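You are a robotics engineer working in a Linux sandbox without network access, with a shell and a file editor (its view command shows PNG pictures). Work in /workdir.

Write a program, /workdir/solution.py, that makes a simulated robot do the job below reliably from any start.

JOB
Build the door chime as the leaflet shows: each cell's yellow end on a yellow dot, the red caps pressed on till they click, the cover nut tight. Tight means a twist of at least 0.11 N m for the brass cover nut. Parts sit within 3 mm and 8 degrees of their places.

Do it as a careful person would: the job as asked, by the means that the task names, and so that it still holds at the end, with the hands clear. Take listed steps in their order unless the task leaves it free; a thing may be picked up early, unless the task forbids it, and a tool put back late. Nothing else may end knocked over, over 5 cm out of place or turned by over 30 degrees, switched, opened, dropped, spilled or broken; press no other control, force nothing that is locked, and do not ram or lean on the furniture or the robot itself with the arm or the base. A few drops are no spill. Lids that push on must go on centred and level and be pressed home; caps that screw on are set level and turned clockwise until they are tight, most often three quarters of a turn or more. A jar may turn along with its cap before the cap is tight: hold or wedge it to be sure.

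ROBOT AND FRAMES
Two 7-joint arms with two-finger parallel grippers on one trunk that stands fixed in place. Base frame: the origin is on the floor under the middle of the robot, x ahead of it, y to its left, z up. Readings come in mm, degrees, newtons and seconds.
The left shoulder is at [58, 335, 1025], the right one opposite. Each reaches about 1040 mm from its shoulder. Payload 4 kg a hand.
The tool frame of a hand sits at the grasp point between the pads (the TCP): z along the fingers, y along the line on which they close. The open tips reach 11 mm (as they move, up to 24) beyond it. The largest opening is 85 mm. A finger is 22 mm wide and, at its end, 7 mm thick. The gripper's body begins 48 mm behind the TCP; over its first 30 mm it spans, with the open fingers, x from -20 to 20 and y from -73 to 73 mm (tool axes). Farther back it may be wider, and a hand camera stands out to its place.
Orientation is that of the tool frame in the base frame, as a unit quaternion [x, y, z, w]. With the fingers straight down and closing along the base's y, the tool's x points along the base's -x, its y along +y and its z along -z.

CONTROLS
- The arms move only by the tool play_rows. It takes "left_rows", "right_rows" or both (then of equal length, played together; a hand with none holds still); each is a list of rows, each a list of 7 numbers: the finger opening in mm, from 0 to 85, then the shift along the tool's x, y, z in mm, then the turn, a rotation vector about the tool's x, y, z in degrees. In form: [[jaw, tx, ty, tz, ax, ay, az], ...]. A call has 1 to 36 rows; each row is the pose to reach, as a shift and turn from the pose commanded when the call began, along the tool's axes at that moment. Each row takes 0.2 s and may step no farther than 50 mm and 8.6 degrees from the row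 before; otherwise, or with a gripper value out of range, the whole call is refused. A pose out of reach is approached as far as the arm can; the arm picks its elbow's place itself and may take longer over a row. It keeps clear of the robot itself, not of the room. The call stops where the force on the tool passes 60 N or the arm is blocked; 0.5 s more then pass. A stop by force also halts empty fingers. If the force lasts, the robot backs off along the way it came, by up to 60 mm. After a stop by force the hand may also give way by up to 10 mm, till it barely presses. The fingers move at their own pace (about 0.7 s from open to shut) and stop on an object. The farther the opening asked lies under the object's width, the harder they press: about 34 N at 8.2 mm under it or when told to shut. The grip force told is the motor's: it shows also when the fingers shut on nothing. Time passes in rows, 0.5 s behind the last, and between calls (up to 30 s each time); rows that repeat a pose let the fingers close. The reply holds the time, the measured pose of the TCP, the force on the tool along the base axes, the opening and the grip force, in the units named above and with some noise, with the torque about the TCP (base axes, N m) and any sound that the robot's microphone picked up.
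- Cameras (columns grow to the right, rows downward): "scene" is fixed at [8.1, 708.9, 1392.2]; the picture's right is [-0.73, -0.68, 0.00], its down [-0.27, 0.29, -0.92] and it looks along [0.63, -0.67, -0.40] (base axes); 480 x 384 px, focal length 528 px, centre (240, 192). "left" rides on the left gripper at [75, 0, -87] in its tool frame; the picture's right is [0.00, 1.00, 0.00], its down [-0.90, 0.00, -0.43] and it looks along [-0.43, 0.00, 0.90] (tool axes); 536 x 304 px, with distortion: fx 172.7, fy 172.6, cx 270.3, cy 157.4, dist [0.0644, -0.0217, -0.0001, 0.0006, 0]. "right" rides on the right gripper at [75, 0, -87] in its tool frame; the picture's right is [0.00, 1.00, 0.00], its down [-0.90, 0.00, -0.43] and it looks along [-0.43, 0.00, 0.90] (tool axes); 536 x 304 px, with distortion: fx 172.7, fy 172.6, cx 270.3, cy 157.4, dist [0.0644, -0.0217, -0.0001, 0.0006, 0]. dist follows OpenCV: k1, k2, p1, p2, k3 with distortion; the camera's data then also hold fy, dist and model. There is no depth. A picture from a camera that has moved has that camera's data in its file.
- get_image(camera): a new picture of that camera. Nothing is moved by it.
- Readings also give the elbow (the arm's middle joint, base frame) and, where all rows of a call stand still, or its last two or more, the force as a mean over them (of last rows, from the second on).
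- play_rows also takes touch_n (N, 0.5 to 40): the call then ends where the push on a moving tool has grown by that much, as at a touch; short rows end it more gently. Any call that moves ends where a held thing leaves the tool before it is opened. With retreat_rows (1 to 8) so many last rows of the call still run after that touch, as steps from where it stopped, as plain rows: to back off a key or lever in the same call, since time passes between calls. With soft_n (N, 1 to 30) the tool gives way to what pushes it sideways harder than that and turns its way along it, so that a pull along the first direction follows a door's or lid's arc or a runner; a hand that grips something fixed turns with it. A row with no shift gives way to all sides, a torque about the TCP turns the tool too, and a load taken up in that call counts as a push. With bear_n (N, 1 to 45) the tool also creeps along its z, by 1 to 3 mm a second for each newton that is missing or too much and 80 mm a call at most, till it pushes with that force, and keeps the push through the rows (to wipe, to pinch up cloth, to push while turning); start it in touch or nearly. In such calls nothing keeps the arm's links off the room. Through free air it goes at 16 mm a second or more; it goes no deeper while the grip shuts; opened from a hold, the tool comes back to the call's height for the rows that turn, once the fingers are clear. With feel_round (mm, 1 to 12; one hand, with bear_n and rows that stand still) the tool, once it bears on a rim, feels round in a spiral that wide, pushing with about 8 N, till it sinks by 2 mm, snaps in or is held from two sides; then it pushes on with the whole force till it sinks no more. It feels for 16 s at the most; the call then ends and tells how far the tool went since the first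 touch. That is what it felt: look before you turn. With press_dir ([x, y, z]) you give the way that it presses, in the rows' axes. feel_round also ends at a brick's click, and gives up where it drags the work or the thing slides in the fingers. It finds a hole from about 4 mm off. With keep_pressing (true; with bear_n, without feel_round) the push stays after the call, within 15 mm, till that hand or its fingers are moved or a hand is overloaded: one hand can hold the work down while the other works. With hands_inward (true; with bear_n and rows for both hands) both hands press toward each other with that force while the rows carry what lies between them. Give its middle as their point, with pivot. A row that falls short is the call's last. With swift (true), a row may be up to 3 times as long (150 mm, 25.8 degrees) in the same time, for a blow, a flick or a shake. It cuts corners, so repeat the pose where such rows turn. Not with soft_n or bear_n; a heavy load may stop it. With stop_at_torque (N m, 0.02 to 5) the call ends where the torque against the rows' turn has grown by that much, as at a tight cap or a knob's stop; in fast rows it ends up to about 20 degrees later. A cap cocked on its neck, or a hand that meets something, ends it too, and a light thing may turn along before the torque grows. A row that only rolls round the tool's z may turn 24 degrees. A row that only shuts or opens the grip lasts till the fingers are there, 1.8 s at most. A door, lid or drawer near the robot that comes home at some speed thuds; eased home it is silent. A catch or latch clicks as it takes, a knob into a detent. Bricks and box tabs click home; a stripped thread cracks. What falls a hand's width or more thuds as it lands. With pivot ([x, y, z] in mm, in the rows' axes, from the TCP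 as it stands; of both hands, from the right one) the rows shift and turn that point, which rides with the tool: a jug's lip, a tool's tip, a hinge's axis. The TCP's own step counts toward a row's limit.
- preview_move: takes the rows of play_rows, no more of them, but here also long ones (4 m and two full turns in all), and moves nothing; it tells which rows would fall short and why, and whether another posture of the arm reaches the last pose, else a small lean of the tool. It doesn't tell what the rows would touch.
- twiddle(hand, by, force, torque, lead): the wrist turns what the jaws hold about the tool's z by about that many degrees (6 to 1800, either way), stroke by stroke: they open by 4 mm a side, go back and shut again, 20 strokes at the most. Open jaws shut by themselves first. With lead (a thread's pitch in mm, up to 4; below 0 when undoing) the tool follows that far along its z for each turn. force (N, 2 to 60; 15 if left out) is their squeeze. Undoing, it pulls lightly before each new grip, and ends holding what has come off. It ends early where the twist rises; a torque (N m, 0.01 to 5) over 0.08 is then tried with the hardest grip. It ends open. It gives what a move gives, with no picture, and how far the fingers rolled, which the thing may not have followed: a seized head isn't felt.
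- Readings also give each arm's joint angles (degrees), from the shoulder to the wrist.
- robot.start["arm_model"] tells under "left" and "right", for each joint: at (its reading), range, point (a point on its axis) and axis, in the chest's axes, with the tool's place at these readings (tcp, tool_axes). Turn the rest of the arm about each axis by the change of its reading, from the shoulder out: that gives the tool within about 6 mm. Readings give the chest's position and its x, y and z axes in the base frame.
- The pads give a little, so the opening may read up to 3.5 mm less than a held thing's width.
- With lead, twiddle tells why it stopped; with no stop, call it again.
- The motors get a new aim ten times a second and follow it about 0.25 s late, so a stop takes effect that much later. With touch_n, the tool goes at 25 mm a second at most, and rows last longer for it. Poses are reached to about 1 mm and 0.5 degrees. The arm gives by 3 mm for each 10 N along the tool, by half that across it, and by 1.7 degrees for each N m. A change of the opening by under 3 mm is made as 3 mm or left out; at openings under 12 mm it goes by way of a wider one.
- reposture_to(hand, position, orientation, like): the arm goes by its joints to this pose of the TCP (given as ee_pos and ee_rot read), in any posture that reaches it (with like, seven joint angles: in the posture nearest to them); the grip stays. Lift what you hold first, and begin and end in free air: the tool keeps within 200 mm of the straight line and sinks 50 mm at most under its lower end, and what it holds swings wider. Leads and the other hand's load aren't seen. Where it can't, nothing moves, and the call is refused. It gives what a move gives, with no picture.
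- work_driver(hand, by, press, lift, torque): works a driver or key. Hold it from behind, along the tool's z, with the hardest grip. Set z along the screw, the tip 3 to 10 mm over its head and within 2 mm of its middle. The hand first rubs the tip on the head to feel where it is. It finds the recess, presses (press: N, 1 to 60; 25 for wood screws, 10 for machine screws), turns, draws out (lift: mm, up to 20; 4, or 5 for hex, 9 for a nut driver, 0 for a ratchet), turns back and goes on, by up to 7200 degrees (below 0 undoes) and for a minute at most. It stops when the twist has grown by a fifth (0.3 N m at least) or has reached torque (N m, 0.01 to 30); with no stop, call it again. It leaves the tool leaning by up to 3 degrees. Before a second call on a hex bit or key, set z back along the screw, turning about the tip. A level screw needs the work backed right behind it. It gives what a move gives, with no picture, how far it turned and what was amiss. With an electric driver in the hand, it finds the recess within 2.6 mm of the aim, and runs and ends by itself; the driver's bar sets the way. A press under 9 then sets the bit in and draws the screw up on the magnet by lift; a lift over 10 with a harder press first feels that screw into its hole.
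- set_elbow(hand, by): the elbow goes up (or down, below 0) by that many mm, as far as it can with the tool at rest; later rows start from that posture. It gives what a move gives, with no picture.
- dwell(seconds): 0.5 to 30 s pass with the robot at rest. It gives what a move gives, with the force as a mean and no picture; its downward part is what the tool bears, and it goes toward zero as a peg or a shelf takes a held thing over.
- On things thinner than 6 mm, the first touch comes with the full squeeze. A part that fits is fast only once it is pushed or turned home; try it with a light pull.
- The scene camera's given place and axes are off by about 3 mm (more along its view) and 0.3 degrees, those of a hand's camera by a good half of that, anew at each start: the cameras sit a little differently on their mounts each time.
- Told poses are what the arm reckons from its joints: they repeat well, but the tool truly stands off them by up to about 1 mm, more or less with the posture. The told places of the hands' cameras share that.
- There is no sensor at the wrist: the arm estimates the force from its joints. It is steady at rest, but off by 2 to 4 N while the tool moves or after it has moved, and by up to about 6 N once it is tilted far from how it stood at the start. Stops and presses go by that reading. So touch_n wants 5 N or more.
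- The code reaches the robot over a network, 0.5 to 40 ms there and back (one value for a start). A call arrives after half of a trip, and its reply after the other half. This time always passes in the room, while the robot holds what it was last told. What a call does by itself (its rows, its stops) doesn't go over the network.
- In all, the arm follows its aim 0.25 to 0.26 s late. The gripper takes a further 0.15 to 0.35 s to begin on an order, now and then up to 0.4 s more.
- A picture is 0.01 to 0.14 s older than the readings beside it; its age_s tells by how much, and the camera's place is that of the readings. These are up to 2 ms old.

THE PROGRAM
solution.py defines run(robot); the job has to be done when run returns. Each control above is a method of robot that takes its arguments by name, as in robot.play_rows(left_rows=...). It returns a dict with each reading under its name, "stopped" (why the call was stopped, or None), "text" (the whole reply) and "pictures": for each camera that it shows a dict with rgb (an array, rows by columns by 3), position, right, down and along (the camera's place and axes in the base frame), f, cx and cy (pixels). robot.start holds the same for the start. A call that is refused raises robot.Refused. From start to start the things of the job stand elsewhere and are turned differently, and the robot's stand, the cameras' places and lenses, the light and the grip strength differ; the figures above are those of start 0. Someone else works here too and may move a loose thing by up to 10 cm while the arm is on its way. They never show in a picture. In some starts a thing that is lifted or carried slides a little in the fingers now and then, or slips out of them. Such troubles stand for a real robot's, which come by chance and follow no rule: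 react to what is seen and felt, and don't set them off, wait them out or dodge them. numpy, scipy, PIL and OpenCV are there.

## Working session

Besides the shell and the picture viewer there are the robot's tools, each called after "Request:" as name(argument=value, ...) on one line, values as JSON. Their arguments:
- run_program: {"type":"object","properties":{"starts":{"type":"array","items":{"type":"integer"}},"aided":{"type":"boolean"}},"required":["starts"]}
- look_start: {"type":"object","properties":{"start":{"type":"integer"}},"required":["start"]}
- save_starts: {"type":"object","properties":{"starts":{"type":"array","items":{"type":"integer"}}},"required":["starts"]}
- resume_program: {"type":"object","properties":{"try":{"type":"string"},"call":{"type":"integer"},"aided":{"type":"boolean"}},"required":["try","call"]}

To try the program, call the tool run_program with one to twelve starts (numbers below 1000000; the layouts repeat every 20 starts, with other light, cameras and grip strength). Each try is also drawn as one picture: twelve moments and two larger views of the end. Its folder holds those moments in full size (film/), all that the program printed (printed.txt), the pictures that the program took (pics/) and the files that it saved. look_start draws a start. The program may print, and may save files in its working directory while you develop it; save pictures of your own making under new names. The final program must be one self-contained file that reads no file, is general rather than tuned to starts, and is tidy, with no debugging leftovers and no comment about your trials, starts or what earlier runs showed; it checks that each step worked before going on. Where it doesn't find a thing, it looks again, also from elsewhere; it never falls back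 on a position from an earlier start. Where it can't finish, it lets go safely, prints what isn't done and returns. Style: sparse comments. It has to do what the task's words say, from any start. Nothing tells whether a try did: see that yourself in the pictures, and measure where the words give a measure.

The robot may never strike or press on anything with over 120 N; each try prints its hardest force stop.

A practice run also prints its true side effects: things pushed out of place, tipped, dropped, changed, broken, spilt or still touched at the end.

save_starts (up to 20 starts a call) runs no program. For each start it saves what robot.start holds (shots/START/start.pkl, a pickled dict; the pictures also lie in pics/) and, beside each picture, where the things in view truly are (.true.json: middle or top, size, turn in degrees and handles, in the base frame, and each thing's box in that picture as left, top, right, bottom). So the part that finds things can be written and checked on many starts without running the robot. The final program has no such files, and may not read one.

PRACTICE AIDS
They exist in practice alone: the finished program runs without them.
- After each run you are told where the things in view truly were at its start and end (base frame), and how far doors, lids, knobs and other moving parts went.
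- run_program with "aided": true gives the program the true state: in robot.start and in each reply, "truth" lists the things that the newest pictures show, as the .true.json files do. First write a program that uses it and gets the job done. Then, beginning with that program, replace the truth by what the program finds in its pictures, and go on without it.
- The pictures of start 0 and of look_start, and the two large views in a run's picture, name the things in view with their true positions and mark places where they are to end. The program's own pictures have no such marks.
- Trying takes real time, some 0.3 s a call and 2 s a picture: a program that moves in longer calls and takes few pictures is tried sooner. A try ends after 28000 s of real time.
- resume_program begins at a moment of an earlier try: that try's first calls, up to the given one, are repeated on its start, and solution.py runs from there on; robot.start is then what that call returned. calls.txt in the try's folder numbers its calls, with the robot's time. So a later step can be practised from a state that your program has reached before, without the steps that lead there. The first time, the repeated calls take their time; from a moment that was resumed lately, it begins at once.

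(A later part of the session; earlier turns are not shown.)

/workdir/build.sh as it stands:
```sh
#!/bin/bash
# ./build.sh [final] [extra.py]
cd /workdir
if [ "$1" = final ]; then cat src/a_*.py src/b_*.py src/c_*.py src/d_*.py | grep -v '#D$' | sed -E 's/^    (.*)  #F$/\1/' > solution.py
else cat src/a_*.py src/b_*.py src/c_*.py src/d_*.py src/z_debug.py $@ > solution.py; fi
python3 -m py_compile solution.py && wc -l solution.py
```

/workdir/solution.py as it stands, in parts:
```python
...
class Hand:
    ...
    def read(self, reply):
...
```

View /workdir/runs/033_start60/film.png

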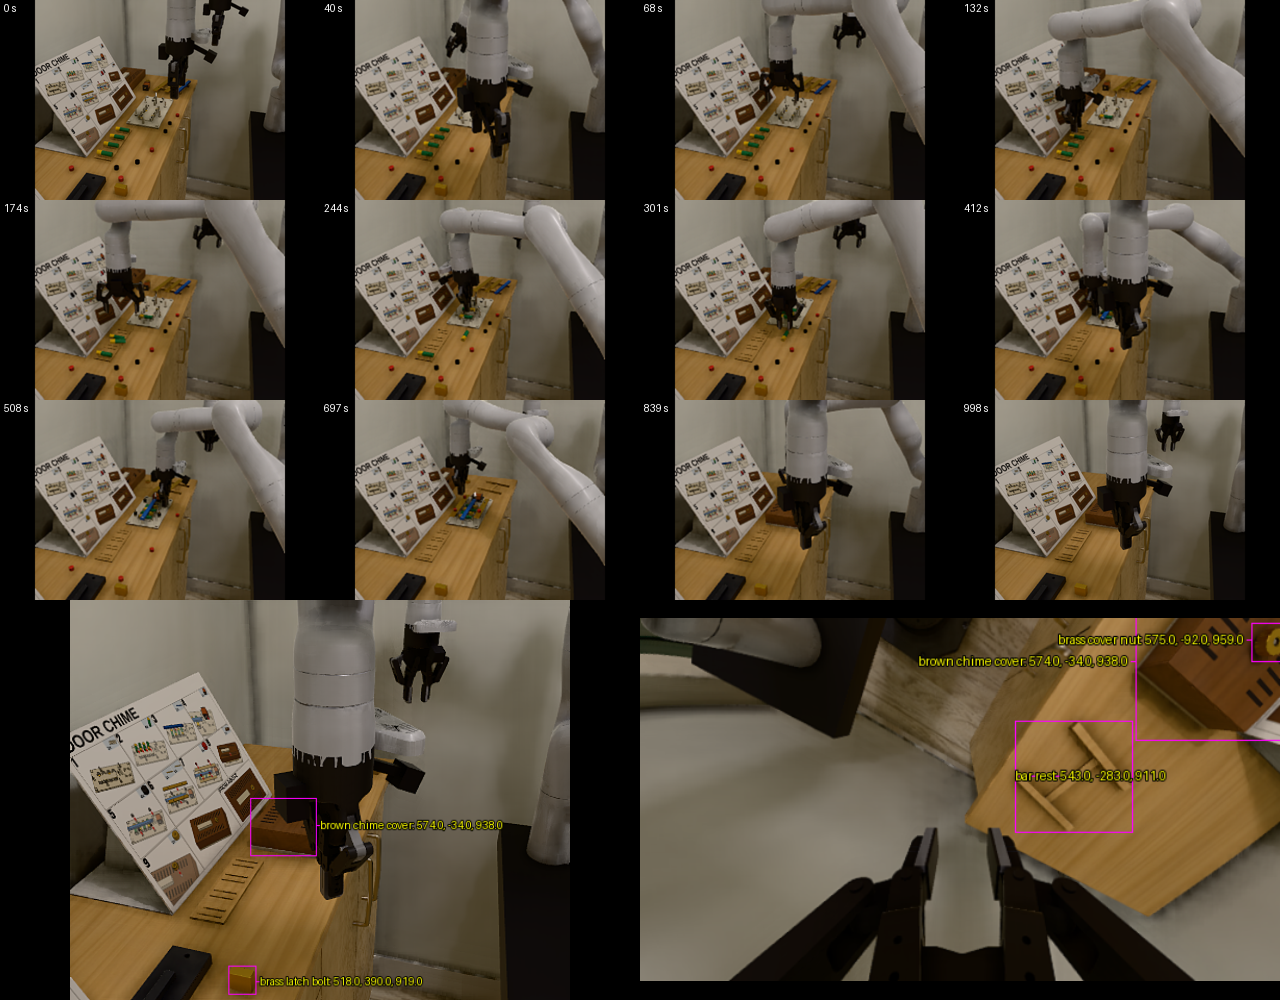

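```bash
cd /workdir && sed -n 70,112p runs/033_start60/log.txt | cut -c1-170 | head -5; grep -n -E "c(7[3-7]|8[7-9]|9[0-3])\]" runs/033_start60/log.txt | sed -E 's/ +/ /g; s/ j [-0-9 ]+spl [-0-9]+//' | cut -c1-170; ./build.sh final && sed -n 1,300p solution.py
```

```text
[ 164 c51]     l at [-168.54   52.76   33.1 ] yaw 1 tilt 0.2 err [-0.6   0.07 -0.4 ] F [ 1.5 -0.5  0. ] gap 23.9 0.0 j 13 45 -13 60 10 76 154 spl 35 {'touch_n': 7} 
[ 165 c52]     l at [-168.34   52.76   34.2 ] yaw 1 tilt 0.2 err [-0.1   0.04  0.9 ] F [ 1.6 -0.9  0.4] gap 14.1 26.5 j 13 45 -13 60 10 76 154 spl 35  
[ 166 c53]     l at [-168.04   52.46   45.9 ] yaw 1 tilt 0.2 err [ 0.25 -0.28  0.15] F [ 1.  -0.2 -1.3] gap 14.1 26.3 j 13 44 -13 59 10 78 154 spl 34  
[ 170 c54]     l at [ 0.34 39.8  98.9 ] yaw 0 tilt 0.5 err [ 0.57  0.14 -1.3 ] F [ 0.5  0.1 -2.6] gap 14.1 26.9 j 31 56 -13 24 11 99 144 spl 20  
[ 171 c55]   view 20 left offer cell
101:[ 196 c73] l at [-213.67 52.26 48.5 ] yaw -0 tilt 0.2 err [ 0.34 -0.41 0.3 ] F [ 0.3 -0.1 -0.9] gap 23.9 0.0 
102:[ 197 c74] l at [-214.27 53.06 33.4 ] yaw -0 tilt 0.1 err [-0.26 0.39 -0.1 ] F [ 1.9 -0.8 -0.9] gap 23.9 0.0 {'touch_n': 7} 
103:[ 198 c75] l at [-214.07 52.96 33.7 ] yaw -0 tilt 0.3 err [0.07 0.1 0.25] F [ 1.3 -0.6 0.4] gap 14.1 22.0 
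104:[ 199 c76] l at [-214.07 53.06 46.4 ] yaw -0 tilt 0.3 err [0.03 0.15 0.82] F [ 1.3 -1.7 -2.5] gap 14.1 0.0 
105:[ 200 c77] l at [-214.07 52.96 47. ] yaw -0 tilt 0.3 err [-195.45 85.37 -32.27] F [ 1.1 -1.6 -2.2] gap 6.1 0.0 stopped in row 1 (left hand): the held thing left the t
106:[ 200 c77] SLIPPED cell
119:[ 219 c87] l at [-257.27 52.83 65.3 ] yaw -0 tilt 0.3 err [ 0.16 -0.41 -0.9 ] F [-0.3 -1.1 -1. ] gap 24.8 0.1 
120:[ 220 c88] view 26 left hover cell
121:[ 220 c88] seen [-0.75 2.05 -0. -0. 0. -0.04] [0.9206349206349206]
122:[ 220 c89] l at [-259.17 52.54 48.8 ] yaw -0 tilt 0.4 err [0.31 0.03 0.6 ] F [ 1. 0.3 -1.8] gap 24.8 0.1 
123:[ 221 c90] l at [-259.87 52.34 33.2 ] yaw -0 tilt 0.1 err [-0.39 -0.17 -0.3 ] F [0.9 0.8 0.3] gap 24.8 0.0 {'touch_n': 7} 
124:[ 223 c91] l at [-259.97 52.34 33.3 ] yaw -0 tilt 0.1 err [-0.29 -0.09 -0.05] F [0.5 0.9 0.3] gap 14.1 23.7 
125:[ 224 c92] l at [-259.57 52.44 45.9 ] yaw -0 tilt 0.1 err [0.25 0.06 0.57] F [ 0.8 -0.2 -1.8] gap 14.1 23.5 
126:[ 226 c93] l at [-213.91 31.96 61.7 ] yaw 31 tilt 0.2 err [-191.32 64.36 -17.17] F [-0.1 -0.1 -1.2] gap 5.2 0.0 stopped in row 7 (left hand): the held thing left the 
127:[ 226 c93] SLIPPED cell
1610 solution.py
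"""Builds the door chime: cells, clamp, coil, grommets, tone bars, caps, cover, nut.

Lengths are in mm, angles in degrees, poses are 4x4 matrices. A part's frame has its
origin in the middle of its underside. The chime's frame is that of its base plate:
x towards the coil's end, y towards the long bar, z up from the bench.
"""
import copy
from contextlib import suppress
from dataclasses import dataclass, replace
from itertools import product

import cv2
import numpy as np
from scipy import ndimage
from scipy.spatial import ConvexHull
from scipy.spatial.transform import Rotation


# ---------------------------------------------------------------- geometry

def pose(x=0.0, y=0.0, z=0.0, yaw=0.0):
    T = np.eye(4)
    T[:3, :3] = Rotation.from_euler("z", yaw, degrees=True).as_matrix()
    T[:3, 3] = x, y, z
    return T


def twist(v):
    """The pose of a shift v[:3] and a rotation vector v[3:6]."""
    T = np.eye(4)
    T[:3, :3] = Rotation.from_rotvec(np.array(v[3:6], float), degrees=True).as_matrix()
    T[:3, 3] = v[:3]
    return T


def rolled(angle):
    return twist([0, 0, 0, angle, 0, 0])


def pitched(angle):
    return twist([0, 0, 0, 0, angle, 0])


def untwist(T):
    return np.r_[T[:3, 3], Rotation.from_matrix(T[:3, :3]).as_rotvec(degrees=True)]


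def inv(T):
    return np.linalg.inv(T)


def apply(T, points):
    return np.asarray(points, float) @ T[:3, :3].T + T[:3, 3]


def yaw_of(T):
    return float(np.degrees(np.arctan2(T[1, 0], T[0, 0])))


def tilt_of(T):
    return float(np.degrees(np.arccos(np.clip(T[2, 2], -1, 1))))


def roll_of(T):
    return float(np.degrees(np.arctan2(T[2, 1], T[2, 2])))


def wrap(angle, period=360.0):
    return (angle + period / 2) % period - period / 2


def apart(A, B):
    return float(np.hypot(*(A[:2, 3] - B[:2, 3])))


def box(length, width, z0, z1, x=0.0, y=0.0):
    return np.array([[x + i * length / 2, y + j * width / 2, z]
                     for z in {z0, z1} for i in (-1, 1) for j in (-1, 1)], float)


def rounded(length, width, z0, z1, r, x=0.0):
    rings = [(r * (1 - np.cos(a)), r * (1 - np.sin(a))) for a in np.radians([0, 30, 60, 90])]
    return np.vstack([box(length - 2 * d, width - 2 * d, z0 + h, z1 - h, x) for d, h in rings])


def cylinder(diameter, z0, z1, x=0.0, y=0.0):
    a = np.linspace(0, 2 * np.pi, 32, endpoint=False)
    ring = np.c_[x + np.cos(a) * diameter / 2, y + np.sin(a) * diameter / 2]
    return np.vstack([np.c_[ring, np.full(len(a), z)] for z in {z0, z1}])


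def rod(diameter, x0, x1, z):
    return cylinder(diameter, x0, x1)[:, ::-1] + [0, 0, z]


# ---------------------------------------------------------------- pictures

# Mixes of red, green and blue (each relative to the bench's wood) in which a material stands out.
TINTS = {"white": (-1, 0, 1), "brass": (-1.5, 2, -0.5), "red": (1, -1, 0), "cell": (-1, 2, -1),
         "dark": (-1, 0, 0), "blue": (-1, 0, 0.6), "light": (0, 1, 0), "not dark": (1, 0, 0),
         "not brass": (1.5, -2, 0.5)}


def ramp(value, low, high):
    return np.clip((value - low) / (high - low), 0, 1)


def likeness(colour, material):
    """From 0 to 1, how much colours (relative to the wood) look like a material."""
    r, g, b = np.moveaxis(np.maximum(colour, 0.01), -1, 0)
    warm, yellow = np.log(r / g), np.log(g / b)
    tests = {
        "wood": lambda: ramp(abs(warm), 0.22, 0.12) * ramp(yellow, -0.35, -0.2) * ramp(r, 0.2, 0.35),
        "white": lambda: ramp(yellow, -0.1, -0.25) * ramp(g, 0.55, 0.8) * ramp(warm, -0.6, -0.45),
        "dark": lambda: ramp(r, 0.45, 0.3) * ramp(warm, -0.6, -0.4) * ramp(yellow, 0.9, 0.5),
        "grey": lambda: ramp(r, 0.6, 0.45) * ramp(warm, 0.1, 0.0) * ramp(warm, -0.7, -0.5),
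        "red": lambda: ramp(warm, 0.22, 0.42) * ramp(yellow, 0.9, 0.6) * ramp(r, 0.12, 0.22),
        "orange": lambda: ramp(warm, 0.2, 0.35) * ramp(yellow, 0.3, 0.6) * ramp(r, 0.25, 0.4),
        "brown": lambda: ramp(warm, 0.08, 0.18) * ramp(g, 0.7, 0.5),
        "blue": lambda: ramp(warm, -0.35, -0.6) * ramp(yellow, -0.4, -0.7),
        "green": lambda: ramp(warm, -0.35, -0.65) * ramp(yellow, -0.55, -0.35),
        "brass": lambda: (ramp(yellow - 11 * warm, 0.35, 0.65) * ramp(yellow, 0.25, 0.45)
                          * ramp(warm, -0.45, -0.3) * ramp(r, 0.2, 0.35)),
    }
    return tests[material]().astype(np.float32)


def tip_reach(gap):
    """How far the fingertips stand beyond the TCP."""
    return float(np.interp(gap, [0, 20, 30, 40, 60, 85], [24, 24, 23.3, 22.3, 18.7, 11]))


def gripper_solids(gap):
    g, t = gap / 2, tip_reach(gap)
    solids = [box(40, 80, -70, -48)]
    for s in (-1, 1):
        solids.append(box(22, 12, t - 42, t - 3, 0, s * (g + 6)))
        solids.append(np.vstack([box(26, 33, t - 40, t - 40, 0, s * (g + 16.5)),
                                 box(36, 55 + g / 3, -62, -62, 0, s * (36 + g / 6))]))
    return solids


class View:
    """A hand camera's picture, with the camera's corrected pose."""

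    def __init__(self, picture, mount, tool, gap, wood=None):
        self.told = np.eye(4)
        axes = np.c_[picture["right"], picture["down"], picture["along"]]
        self.told[:3, :3] = Rotation.from_matrix(axes).as_matrix()
        self.told[:3, 3] = picture["position"]
        self.place(mount)
        self.tool, self.gap = tool, gap
        self.focal = np.array([picture["f"], picture.get("fy", picture["f"])])
        self.centre = np.array([picture["cx"], picture["cy"]])
        self.dist = np.array(picture.get("dist", np.zeros(5)), float)
        self.rgb = np.asarray(picture["rgb"], np.float32)[..., :3]
        self.clear = np.pad(np.ones(np.subtract(self.rgb.shape[:2], 4), np.uint8), 2)
        self.hide(apply(tool, solid) for solid in gripper_solids(gap))
        self.wood = self.wood_colour(wood)
        self.colour = (self.rgb + 4) / (self.wood + 4)

    def place(self, mount):
        self.camera = self.told @ twist(mount)
        self.eye = self.camera[:3, 3]

    def hide(self, solids):
        for solid in solids:
            points = np.linspace(solid[:, None], solid[None], 13).reshape(-1, 3)
            points = points[(points - self.eye) @ self.camera[:3, 2] > 10]
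            if len(points):
                cv2.fillConvexPoly(self.clear, cv2.convexHull(self.project(points).round().astype(np.int32)), 0)

    def without(self, solids):
        other = copy.copy(self)
        other.clear = self.clear.copy()
        other.hide(solids)
        return other

    def wood_colour(self, guess):
        pixels = self.rgb[self.clear > 0][::5] + 4
        hue = np.log(pixels[:, :2] / pixels[:, 1:])
        usable = (pixels[:, 0] > 60) & (pixels[:, 0] < 254)
        if guess is None:
            aim, span = np.array([0.3, 0.7]), np.array([0.15, 0.35])
        else:
            aim, span = np.log((guess[:2] + 4) / (guess[1:] + 4)), np.array([0.06, 0.2])
        alike = usable & (np.abs(hue - aim) < span).all(1)
        if alike.sum() < 1000 and guess is not None:
            return guess
        return (np.median(pixels[alike if alike.any() else usable], axis=0) - 4).astype(np.float32)

    def flat(self, points):
        p = (np.asarray(points, float) - self.eye) @ self.camera[:3, :3]
        return p[..., :2] / np.maximum(p[..., 2:], 1.0)

    def project(self, points):
        q = self.flat(points)
        x, y = q[..., 0], q[..., 1]
        k1, k2, p1, p2, k3 = self.dist
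        r = np.minimum(x * x + y * y, 3.3)
        g = 1 + r * (k1 + r * (k2 + r * k3))
        bent = np.stack([x * g + 2 * p1 * x * y + p2 * (r + 2 * x * x),
                         y * g + 2 * p2 * x * y + p1 * (r + 2 * y * y)], -1)
        return np.clip(bent * self.focal + self.centre, -3000, 3000)

    def sample(self, image, pixels, method=cv2.INTER_LINEAR):
        pixels = np.asarray(pixels, np.float32)
        return cv2.remap(image, pixels[..., 0], pixels[..., 1], method)

    def tint(self, name):
        return self.colour @ np.array(TINTS[name], np.float32)

    def colours_at(self, points):
        """Colours at a grid of points, and whether each is in sight."""
        pixels = self.project(points)
        return self.sample(self.colour, pixels), self.sample(self.clear, pixels, cv2.INTER_NEAREST) > 0


def find_edges(view, shape, T, reach):
    """Looks across the outlines of a shape's solids for the picture's edges.

    Returns the outline points (in the shape's frame), their outward normals and the
    edges' places (in the picture), and a weight for each."""
    found = []
    for tint in sorted({tint for _, tint in shape}):
        points, tangents = [], []
        for solid in (s for s, t in shape if t == tint):
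            flat = view.flat(apply(T, solid)) * view.focal
            ring = cv2.convexHull(flat.astype(np.float32), returnPoints=False)[:, 0]
            a, b = ring, np.roll(ring, -1)
            lengths = np.linalg.norm(flat[b] - flat[a], axis=1) + 1e-9
            ends = np.cumsum(lengths)
            count = int(np.clip(ends[-1] / 2, 16, 400))
            along = (np.arange(count) + 0.5) * ends[-1] / count
            k = np.searchsorted(ends, along)
            step = solid[b[k]] - solid[a[k]]
            points.append(solid[b[k]] - step * ((ends[k] - along) / lengths[k])[:, None])
            tangents.append(step / np.linalg.norm(step, axis=1, keepdims=True))
        points, tangents = np.vstack(points), np.vstack(tangents)
        pixels = view.project(apply(T, points))
        d = view.project(apply(T, points + 0.2 * tangents)) - pixels
        normals = np.c_[d[:, 1], -d[:, 0]] / (np.linalg.norm(d, axis=1, keepdims=True) + 1e-12)
        offsets = np.arange(-reach - 1.5, reach + 1.51, 0.25)
        lines = pixels[:, None] + offsets[None, :, None] * normals[:, None]
        near = lines[:, np.abs(offsets) <= 1.5]
        seen = view.sample(view.clear, near, cv2.INTER_NEAREST).all(1)
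        profile = view.sample(view.tint(tint), lines, cv2.INTER_CUBIC)
        drop = -4 * ndimage.gaussian_filter1d(profile, 2.5, axis=1, order=1, mode="nearest")
        drop *= view.sample(view.clear, lines, cv2.INTER_NEAREST)
        best = 6 + np.argmax((drop * (1 - 0.4 * (offsets / reach) ** 2))[:, 6:-6], axis=1)
        before, peak, after = (drop[np.arange(len(best)), best + i] for i in (-1, 0, 1))
        fine = 0.5 * (after - before) / np.maximum(2 * peak - before - after, 1e-6)
        edges = pixels + normals * (offsets[best] + 0.25 * np.clip(fine, -3, 3))[:, None]
        usual = np.percentile(peak[seen], 70) if seen.any() else 1.0
        weight = np.clip(peak / max(0.7 * usual, 0.04), 0, 1) ** 2 * (peak > 0.02) * (np.abs(fine) < 3)
        found.append([part[seen] for part in (points, normals, edges, weight)])
    return [np.concatenate(parts) for parts in zip(*found)]


def solve(misses, weights, x, prior, spread, scale):
    """Robust Gauss-Newton steps; returns the estimate and its standard deviations."""
    for _ in range(4):
        r = misses(x)
        J = np.stack([(misses(x + 0.01 * e) - r) / 0.01 for e in np.eye(len(x))], 1)
        w = 3 * weights / (1 + (r / scale) ** 2) ** 2
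        H = J.T @ (J * w[:, None]) + np.diag(1 / spread ** 2)
        x = x - np.linalg.solve(H, J.T @ (w * r) + (x - prior) / spread ** 2)
    return x, np.sqrt(np.diag(np.linalg.inv(H)))


class Fit:
    """The pose near T at which a shape's outlines lie on the edges in the views.

    spread tells how far it may differ from T along and about the shape's own axes."""

    def __init__(self, views, shape, T, spread, reach=6):
        spread = np.r_[np.maximum(spread, 1e-3), 0.3]
        x = np.zeros(7)
        for span in (reach, reach, (reach + 2) / 2, 2, 1.5):
            edges = [find_edges(view, shape, T @ twist(x), span) for view in views]
            weights = np.concatenate([e[3] for e in edges])

            def misses(x):
                at = T @ twist(x)
                return np.concatenate([((view.project(apply(at, points)) - seen) * normals).sum(1) + x[6]
                                       for view, (points, normals, seen, _) in zip(views, edges)])

            x, sigma = solve(misses, weights, x, np.zeros(7), spread, max(0.5, span - 1))
        self.pose, self.sigma, self.swell = T @ twist(x), sigma[:6], x[6]
        good = (np.abs(misses(x)) < 0.7) & (weights > 0.2)
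        self.support = int(good.sum())
        self.score = self.support / max(len(good), 8)


# ---------------------------------------------------------------- the kit

PLATE_TOP, BED_TOP, COLLAR_TOP, PIN_TOP, STUD_TOP = 8.0, 11.0, 14.0, 36.0, 59.3
CRADLES = (-72.0, -44.0, -16.0, 12.0)
DOT_Y = 18.5
PINS = ((-56.0, 45.0), (56.0, 45.0), (-40.0, -45.0), (40.0, -45.0))
```

```bash
cd /workdir && sed -n 300,640p solution.py; grep -nE "log\(|TAG|pickle|dump\(|restore|OFF|keep\(|trace\(|#D|#F|truth|open\(" solution.py; python3 -m pyflakes solution.py 2>&1 | head; awk 'length>130' solution.py | wc -l
```

```text
PINS = ((-56.0, 45.0), (56.0, 45.0), (-40.0, -45.0), (40.0, -45.0))
STUD_X = 58.0


@dataclass(eq=False)
class Part:
    name: str
    size: tuple          # length, width, height
    shape: list          # convex solids, each with the tint that shows its outline
    patch: tuple         # what is searched for: material, length, width, x, z, margin
    marks: tuple = ()    # materials that show at points on its top
    period: int = 360    # the turn after which it looks the same, 0 if round
    rest: float = 0.0    # the height of the rack on which it is laid out
    tips: float = 1.5    # where the fingertips go, over its underside
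    width: float = 14.0  # what the fingers then span
    spare: float = 3.0   # by how much that may be more
    grip_x: float = 0.0
    squeeze: float = 9.0                      # how far under its width the fingers are sent
    play: tuple = (2, 0.3, 0, 0, 0, 0)        # how it may be off in the fingers
    held: list = None                         # its shape there, if the fingers hide much of it

    @property
    def turns(self):
        return range(0, 360, 180 if self.period else 15)

    @property
    def opening(self):
        return self.width + self.spare + 7

    def grip(self, yaw, pitch, roll=0):
        """A hand's pose, in the part's frame, as it holds the part."""
        tips = pose(self.grip_x, 0, self.tips + 11 * np.abs(np.sin(np.radians([pitch, roll]))).sum(), yaw)
        return tips @ pitched(-pitch) @ rolled(roll) @ pose(z=tip_reach(self.width))


def holes(diameter, x, z, tint):
    return [(cylinder(diameter, z, z, side * x), tint) for side in (-1, 1)]


def tone_bar(name, length, x):
    return Part(name, (length, 20, 4), [(box(length, 20, 4, 4), "brass")] + holes(6.5, x, 4, "not brass"),
                ("brass", length, 20, 0, 4, 4), period=180, rest=12, tips=-1.5, width=20,
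                play=(2, 0.5, 1, 1, 2, 1))


PLATE = Part("base", (230, 125, 8), [(rounded(230, 125, 0, PLATE_TOP, 1.5), "white")],
             ("white", 230, 125, 0, 6, 8), period=180)
CELL = Part("cell", (50, 14.2, 14.2), [(rod(13.1, -24.3, 24.3, 7.1), "cell")],
            ("green", 34, 14, -8, 7, 6), (("brass", [(15, 0, 14), (20, 0, 14)]),),
            rest=5.4, tips=3.5, width=14.2)
CLAMP = Part("clamp", (158, 14, 9), [(box(158, 14, 3.5, 9), "blue")],
             ("blue", 158, 14, 0, 7, 6), period=180, rest=12, tips=1.5, play=(2, 0.5, 0.3, 0.3, 1, 1))
COIL = Part("coil", (62, 28, 30),
            [(box(33, 25.5, 29, 29), "red")] + [(rod(4, 21 * end, 31 * end, 19.5), "white") for end in (-1, 1)],
            ("orange", 28, 28, 0, 22, 12), period=180, tips=17, width=26, play=(2, 0.3, 2, 0, 0, 0),
            held=[(box(32, 25.5, 28, 28), "not dark")])
GROMMET = Part("grommet", (14, 14, 10), [(cylinder(13, 0.5, 9.5), "dark")],
               ("dark", 14, 14, 0, 5, 7), period=0, squeeze=5)
LONG_BAR = tone_bar("long bar", 190, 56)
SHORT_BAR = tone_bar("short bar", 156, 40)
CAP = Part("cap", (14, 14, 12), [(np.vstack([cylinder(13, 0, 11), cylinder(11, 12, 12)]), "red")],
           ("red", 14, 14, 0, 6, 8), period=0)
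COVER = Part("cover", (230, 125, 51),
             [(rounded(95.5, 24, 36, 51, 2.5, -26), "light")]
             + [(box(3.75, 25.75, 39, 39, 12 * i - 89.5, y), "dark") for i in range(16) for y in (-39, 39)],
             ("white", 95, 24, -26, 48, 10),
             (("brown", [(x, y, 39) for x in (40, 75, 105) for y in (-18, 18)]),
              ("brown", [(-100, y, 39) for y in (-18, 0, 18)])), tips=41, width=24, grip_x=-5,
             play=(2, 2, 1, 3, 2, 1))
NUT = Part("nut", (22, 22, 14), [(cylinder(22.3, 14, 14), "brass"), (cylinder(6, 14, 14), "not brass")],
           ("brass", 22, 22, 0, 14, 6), period=0, tips=4, width=22)

# For a part in any pose: its solids, each with the materials that show where it is.
BODIES = {CELL: [(rod(13.1, -24.3, 9.5, 7.1), "green"), (rod(13.1, 9.5, 24.3, 7.1), "brass")],
          CLAMP: [(box(158, 14, 3.5, 9), "blue")],
          COIL: [(box(33, 25.5, 12, 29), "orange", "red"), (box(40, 28, 0, 12), "grey")]
          + [(box(3.5, 28, 12, 30, x), "grey") for x in (-18.25, 18.25)],
          GROMMET: [(cylinder(13, 0.5, 9.5), "dark")],
          LONG_BAR: [(box(190, 20, 0, 4), "brass")],
          SHORT_BAR: [(box(156, 20, 0, 4), "brass")],
          CAP: [(cylinder(13, 0, 11.5), "red")],
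          COVER: [(box(230, 125, 0, 39), "brown", "dark"), (box(95, 24, 39, 51, -26), "white")],
          NUT: [(cylinder(22, 4, 14), "brass"), (cylinder(12, 0, 4), "brass")]}
LOOKALIKES = {CAP: (COIL,), GROMMET: (COIL, COVER), COIL: (CAP, COVER), LONG_BAR: (SHORT_BAR,), SHORT_BAR: (LONG_BAR,)}


def solids_of(part, T, margin=2.0):
    length, width, height = part.size
    return apply(T, box(length + 2 * margin, width + 2 * margin, 0, height + margin))


# ---------------------------------------------------------------- finding things

def patch_scores(like, seen, length, width, margin, pitch):
    """How well a rectangle along the map's rows is filled, and its surroundings are not."""
    def mean(l, w, x=0.0, y=0.0):
        size = (int(l / pitch) | 1, int(w / pitch) | 1)
        value = (cv2.blur(like, size) + 0.03) / (cv2.blur(seen, size) + 0.06)
        return np.roll(value, (-round(y / pitch), -round(x / pitch)), (0, 1))

    end = min(0.7 * width, length / 3)
    inner = [mean(0.7 * length, 0.7 * width)]
    if length > 1.5 * width:
        inner += [mean(end, 0.7 * width, s * (length - end - 4) / 2) for s in (-1, 1)]
    outer = [mean(6, width, s * (length / 2 + margin + 3)) for s in (-1, 1)]
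    outer += [mean(length, 6, 0, s * (width / 2 + margin + 3)) for s in (-1, 1)]
    whole = mean(length + 2, width + 2)
    return 0.6 * (np.min(inner, axis=0) - np.max(outer, axis=0)) + 0.4 * whole


def candidates(view, part, centre, radius):
    """For each place around centre where the part's patch shows, the rough poses it may have."""
    material, length, width, x, z, margin = part.patch
    pitch = 2.0 if width < 50 else 4.0
    n = int((radius + length / 2 + 20) / pitch)
    X, Y = np.meshgrid(*[np.arange(-n, n + 1) * pitch] * 2)
    colour, seen = view.colours_at(np.dstack([X, Y, np.full_like(X, z)]) + centre)
    maps = np.dstack([likeness(colour, material) * seen, seen]).astype(np.float32)
    best, turn = np.zeros(X.shape, np.float32), np.zeros(X.shape)
    for yaw in np.arange(0, 180, max(3, 500 // length)) if length > width else [0]:
        M = cv2.getRotationMatrix2D((n, n), float(yaw), 1)
        turned = cv2.warpAffine(maps, M, X.shape)
        score = patch_scores(*cv2.split(turned), length, width, margin, pitch)
        score = cv2.warpAffine(score, M, X.shape, flags=cv2.WARP_INVERSE_MAP)
        turn[score > best] = yaw
        best = np.maximum(best, score)
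    best[np.hypot(X, Y) > radius] = 0
    found = []
    while best.max() > 0.45 and len(found) < 8:
        k = np.unravel_index(best.argmax(), best.shape)
        flips = range(0, part.period or 1, 180 if length > width else 20)
        found.append([pose(*centre + [X[k], Y[k], 0], turn[k] + flip) @ pose(-x) for flip in flips])
        best[np.hypot(X - X[k], Y - Y[k]) < max(width, 0.3 * length)] = 0
    return found


def share(view, material, points):
    """How much the points that are in sight look like the material; 0.5 if none is."""
    colour, seen = view.colours_at(np.asarray(points)[None])
    return float(likeness(colour, material)[seen].mean()) if seen.any() else 0.5


def shows(view, part, T):
    """Whether the part's colours show where they would if it were at T."""
    material, length, width, x, z, _ = part.patch
    patch = np.vstack([box(k * length, width / 2, z, z, x) for k in (0.4, 0.5, 0.6)])
    return all(share(view, material, apply(T, points)) > 0.4 for material, points in ((material, patch), *part.marks))


def lying(views, part, T, reach=6, rise=0.0):
    spread = [6, 6, rise, 0, 0, 6 if part.period else 0]
    if part is COVER:
        T, reach = Fit(views, part.shape[:1], T, spread, 2 * reach).pose, 2
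    return Fit(views, part.shape, T, spread, reach)


def sightings(view, part, centre, radius):
    """The fits of this part that the view shows lying around centre, and at its height."""
    fits = []
    for poses in candidates(view, part, centre, radius):
        tried = [lying([view], part, T, 4) for T in poses
                 if all(share(view, material, apply(T, points)) > 0.4 for material, points in part.marks)]
        fits += sorted((fit for fit in tried if fit.score > 0.35), key=lambda fit: fit.score)[-1:]
    return fits


class Skin:
    """Tells how well a part's outside, in many poses at once, covers its materials in the views."""

    def __init__(self, views, part):
        self.views, self.part, self.patches = views, part, []
        # Brass shines: it shows its own colour only where it faces up.
        self.lit = (0.35, 0.7) if part.patch[0] == "brass" else (-3, -2)
        self.gain = 10 if part is NUT else 4
        random = np.random.default_rng(0)
        hulls = [ConvexHull(solid - [0, 0, part.size[2] / 2]) for solid, *_ in BODIES[part]]
        step = sum(hull.area for hull in hulls) / (120 * len(hulls))
        for hull, (_, *materials) in zip(hulls, BODIES[part]):
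            facets = hull.points[hull.simplices]
            areas = np.linalg.norm(np.cross(*(facets[:, i] - facets[:, 0] for i in (1, 2))), axis=1) / 2
            k = np.searchsorted(np.cumsum(areas), np.arange(step / 2, areas.sum(), step))
            points, normals = (facets[k] * random.dirichlet([1, 1, 1], len(k))[..., None]).sum(1), hull.equations[k, :3]
            probes = np.c_[points + normals / 2, np.ones(len(k))]
            outside = np.all([(probes @ other.equations.T).max(1) > 0 for other in hulls], axis=0)
            likes = [np.max([likeness(view.colour, material) for material in materials], axis=0) for view in views]
            maps = [cv2.GaussianBlur(np.where(view.clear, like - 0.4, -0.05), (0, 0), 0.8)
                    for view, like in zip(views, likes)]
            self.patches.append((points[outside], normals[outside], maps))

    def at(self, points, patch=0):
        maps = self.patches[patch][2]
        return np.array([view.sample(image, view.project(points)) for view, image in zip(self.views, maps)])

    def covers(self, places, turns):
        rays = np.array([view.eye - places for view in self.views])
        rays = np.einsum("vni,nij->vnj", rays / np.linalg.norm(rays, axis=2, keepdims=True), turns)
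        main, *others = (
            (np.maximum(rays @ normals.T, 0) * ramp(turns[:, 2] @ normals.T, *self.lit)
             * self.at(points @ turns.transpose(0, 2, 1) + places[:, None], i)).sum(2)
            for i, (points, normals, _) in enumerate(self.patches))
        # Other materials count only as far as the main one shows; an upturned coil shows little of it.
        total = main + np.minimum(sum(others), np.maximum(10 * main.max(0) if self.part is COIL else 2 * main, 0))
        # A view may be spoilt by glare, or by something in front of the part.
        return np.maximum(self.gain * total / sum(len(patch[0]) for patch in self.patches), -0.1).mean(0)


def rough_pose(views, part, centre, radius):
    """A random search for the pose, however tilted, in which the part covers most of its colours."""
    skin, random = Skin(views, part), np.random.default_rng(0)
    corners = np.vstack([points for points, *_ in skin.patches])

    def score(x):
        turns = Rotation.from_euler("xyz", x[:, 3:], degrees=True).as_matrix()
        value = skin.covers(x[:, :3], turns)
        if not part.period:
            value -= 0.6 * (skin.at(x[:, None, :3] + cylinder(part.width + 18, 0, 0)[::4]).mean((0, 2)) + 0.4)
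        lowest = x[:, 2] + (turns[:, 2] @ corners.T).min(1)
        return value - (np.abs(x[:, 4]) > 50) - 0.05 * np.maximum(centre[2] - 1 - lowest, 0)

    places = centre + [0, 0, 40] + random.uniform(-1, 1, (600, 500, 3)) * [radius, radius, 38]
    shown = skin.at(places)
    if part is COIL:
        shown = np.maximum(shown, skin.at(places, 1)) + shown.max(0)
    promise = (shown.mean(0) * random.uniform(0.5, 1, places.shape[:2])).ravel()
    places = places.reshape(-1, 3)[np.argsort(-promise)[:2000]].repeat(3, axis=0)
    x = np.c_[places, random.uniform(-1, 1, places.shape) * [25 if part is COVER else 180, 30, 180]]
    size = np.ptp(corners, axis=0)
    for noise in np.geomspace(2 + size[0] / 15, 0.3, 30):
        x = x[np.argsort(-score(x))[:60]]
        steps = random.normal(0, noise, (600, 6)) * np.r_[1, 1, 1, 100 / size[[1, 0, 0]]]
        steps[:, 3::2] += random.choice([0, 90, 180, -90], (600, 2), p=[0.85, 0.05, 0.05, 0.05])
        x = np.vstack([x, x.repeat(10, axis=0) + steps * (random.random((600, 6)) < 0.5)])
    scores = score(x)
    x, y, z, roll, pitch, yaw = x[scores.argmax()]
    return pose(x, y, z, yaw) @ pitched(pitch) @ rolled(roll) @ pose(z=-part.size[2] / 2), scores.max()


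def hollowness(views, T):
    """How much darker than its rim the middle of a cap's top looks, if the cap is at T."""
    darker, weights = [0.0], [0.05]
    for view in views:
        ray = view.eye - apply(T, [0, 0, 12])
        (middle, seen), (rim, _) = (view.colours_at(apply(T, cylinder(d, 11.5, 11.5))[None]) for d in (2, 9))
        darker.append(np.log(rim[..., 0].mean() / max(middle[..., 0].mean(), 0.01) + 0.01))
        weights.append(seen.all() * max(0, ray @ T[:3, 2] / np.linalg.norm(ray) - 0.1))
    return np.average(darker, weights=weights)


def boss_side(views, T):
    """For a nut on its side whose rim is centred at T: how much more brass shows beyond its -z face than its +z face."""
    boss = cylinder(10, 6.5, 8)
    boss = boss[boss[:, :2] @ T[2, :2] > 2]
    rays = [(view.eye - T[:3, 3]) / np.linalg.norm(view.eye - T[:3, 3]) for view in views]
    more = [share(view, "brass", apply(T, boss * [1, 1, -1])) - share(view, "brass", apply(T, boss)) for view in views]
    return np.average(more, weights=[np.exp(-(ray @ T[:3, 2] / 0.25) ** 2) for ray in rays])


def refine_nut(views, T):
    """The nut's fit about its middle, from what faces up: its top, its underside and boss, or a strip of its rim."""
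    face = pose(*T[:3, 3] + [0, 0, 7 if abs(T[2, 2]) < 0.8 else 5 + 2 * T[2, 2]])
    fits = [Fit(views, [(cylinder(22.3, z, z), "brass"), (cylinder(6, hole, hole), "dark")],
                face @ rolled(flip) @ pose(z=-z), [3, 3, 3, 3, 3, 0], 5) for z, hole, flip in ((7, 7, 0), (-3, -7, 180))]
    rim, middle = cylinder(22, -5, 5), pose(*T[:3, 3] + [0, 0, 2 * (abs(T[2, 2]) > 0.8)])
    strip, spread = [(rim[rim[:, 1] > 5], "brass")], [2, 2, 3, 0, 10, 0]
    starts = [Fit(views, strip, middle @ pose(yaw=yaw) @ rolled(90), spread, 4).pose for yaw in range(0, 180, 20)]
    fit = max((Fit(views, strip, P, spread, 3) for P in starts), key=lambda fit: fit.score)
    fit.pose = fit.pose @ pitched(180 * (boss_side(views, fit.pose) < 0)) @ pose(z=-2)
    fits.append(fit)
    return max(fits, key=lambda fit: fit.score)


def refine(views, part, T):
    """The fit of a part that lies roughly at T. A round part stands on a face or lies on its side."""
    half = pose(z=part.size[2] / 2)
    shape = [(solid - half[:3, 3], tint) for solid, tint in part.shape]
    T = T @ half
    if part is COIL and tilt_of(T) > 135:
        shape[0] = box(40, 28, -15, -15), "dark"
    if part is COIL or part is COVER:
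        fit = Fit(views, shape, T, [2, 3, 3, 3, 3, 3], 4)
    elif part.period:
        T = T @ rolled(-roll_of(T))
        fit = Fit(views, shape, T, [2, 3, 3, 0, 3, 3], 4)
        if part is not CELL:
            shape[0] = BODIES[part][0][0] - half[:3, 3], shape[0][1]
            spread = [3, 5, 5, 10, 3, 3]
            starts = [Fit(views, shape, T @ rolled(roll), spread).pose for roll in (0, -60, 60, 90)]
            other = max((Fit(views, shape, P, spread, 4) for P in starts), key=lambda fit: fit.score)
            fit = other if other.score > fit.score + (0.13 if part is CLAMP else 0.05) else fit
    elif part is NUT:
        fit = refine_nut(views, T)
    else:
        T = pose(*T[:3, 3])
        fits = [Fit(views, shape, T @ pose(yaw=yaw) @ rolled(90), [3, 3, 3, 3, 10, 0], 4) for yaw in range(0, 180, 30)]
        fit = max([Fit(views, shape, T, [3, 3, 3, 3, 3, 0], 4)] + fits, key=lambda fit: fit.score)
    if part is CAP:
        ends = [hollowness(views, fit.pose @ rolled(flip) @ inv(half)) for flip in (0, 180)]
        if ends[0] > (0.25 if tilt_of(fit.pose) < 45 else ends[1]):
            fit.pose = fit.pose @ rolled(180)
    fit.pose = fit.pose @ inv(half)
    return fit


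def locate(views, part, centre, radius):
    """The poses of parts of this kind that lie anyhow, and on anything, around centre."""
    for _ in range(1 if part.size[0] > 100 else 4):
        T, cover = rough_pose(views, part, centre, radius)
        if cover < (0.06 if part.size[0] > 60 else 0.1):
            break
        fit = refine(views, part, T)
        if fit.score > 0.3 and cover + fit.score > (0.62 if part is GROMMET else 0.5):
            yield fit.pose
        views = [view.without([solids_of(part, T)]) for view in views]


def fit_mount(views, T):
    """The camera's offset on its mount and the plate's pose that agree best with all views, and how well."""
    spread = np.array([2.5, 2.5, 4, 0.2, 0.2, 0.2, 5, 5, 0.1, 0.1, 0.1, 3, 0.3])
    x = np.zeros(13)

    def placed(x):
        for view in views:
            view.place(x[:6])
        return T @ twist(x[6:12])

    def misses(x):
        at = placed(x)
        return np.concatenate([((view.project(apply(at, points)) - seen) * normals).sum(1) + x[12]
                               for view, (points, normals, seen, _) in zip(views, edges)])

    for span in (8, 6, 4, 2, 1.5, 1.5):
        edges = [find_edges(view, PLATE.shape, placed(x), span) for view in views]
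        x, _ = solve(misses, np.concatenate([e[3] for e in edges]), x, np.zeros(13), spread, max(0.5, span - 1))
    at = placed(x)
    at = pose(*at[:3, 3], yaw_of(at))
    return x[:6], at, min(Fit([view], PLATE.shape, at, np.zeros(6), 2).score for view in views)


# ---------------------------------------------------------------- the arms

FLIP = np.diag([-1.0, 1.0, -1.0, 1.0])
111:    warm, yellow = np.log(r / g), np.log(g / b)
181:        hue = np.log(pixels[:, :2] / pixels[:, 1:])
186:            aim, span = np.log((guess[:2] + 4) / (guess[1:] + 4)), np.array([0.06, 0.2])
543:        darker.append(np.log(rim[..., 0].mean() / max(middle[..., 0].mean(), 0.01) + 0.01))
python3.13: No module named pyflakes
2
```

```bash
cd /workdir && python3 - <<'E'
import ast, collections, builtins
src = open('solution.py').read(); t = ast.parse(src)
loads = collections.Counter(); stores = {}
for n in ast.walk(t):
    if isinstance(n, ast.Name):
        (loads.update([n.id]) if isinstance(n.ctx, ast.Load) else stores.setdefault(n.id, n.lineno))
    elif isinstance(n, ast.Attribute):
        (loads.update([n.attr]) if isinstance(n.ctx, ast.Load) else stores.setdefault(n.attr, n.lineno))
    elif isinstance(n, (ast.FunctionDef, ast.ClassDef)): stores.setdefault(n.name, n.lineno)
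    elif isinstance(n, ast.arg): stores.setdefault(n.arg, n.lineno)
    elif isinstance(n, ast.alias): stores.setdefault(n.asname or n.name, 0)
print('never read', {k: v for k, v in stores.items() if not loads[k]})
names = {n.id for n in ast.walk(t) if isinstance(n, ast.Name) and isinstance(n.ctx, ast.Load)}
print('undefined', [n for n in names if n not in stores and not hasattr(builtins, n)])
for f in ast.walk(t):
    if isinstance(f, ast.FunctionDef):
        st = {n.id for n in ast.walk(f) if isinstance(n, ast.Name) and isinstance(n.ctx, ast.Store)} | {a.arg for a in f.args.args}
        ld = {n.id for n in ast.walk(f) if isinstance(n, ast.Name) and isinstance(n.ctx, ast.Load)}
        u = st - ld - {'_', 'self'}
        if u: print(f.name, f.lineno, u)
E
awk 'length>124 {print FILENAME":"FNR": "length}' src/[a-d]*.py | head -0; awk 'length>124 {print FNR": "length}' solution.py; grep -n "swell" src/*.py | cut -c1-140
```

```text
never read {'__init__': 146, '_': 262, 'swell': 289}
undefined ['trouble']
fetch 1154 {'cost'}
nudge 1324 {'cost'}
1226: 125
1333: 134
1336: 135
src/a_vision.py:289:        self.pose, self.sigma, self.swell = T @ twist(x), sigma[:6], x[6]
src/d_job.py:584:        log("chime", untwist(inv(hand.chime) @ fit.pose)[[0, 1, 5]], fit.score, fit.support, fit.sigma[[0, 1, 5]], fit.swel
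```

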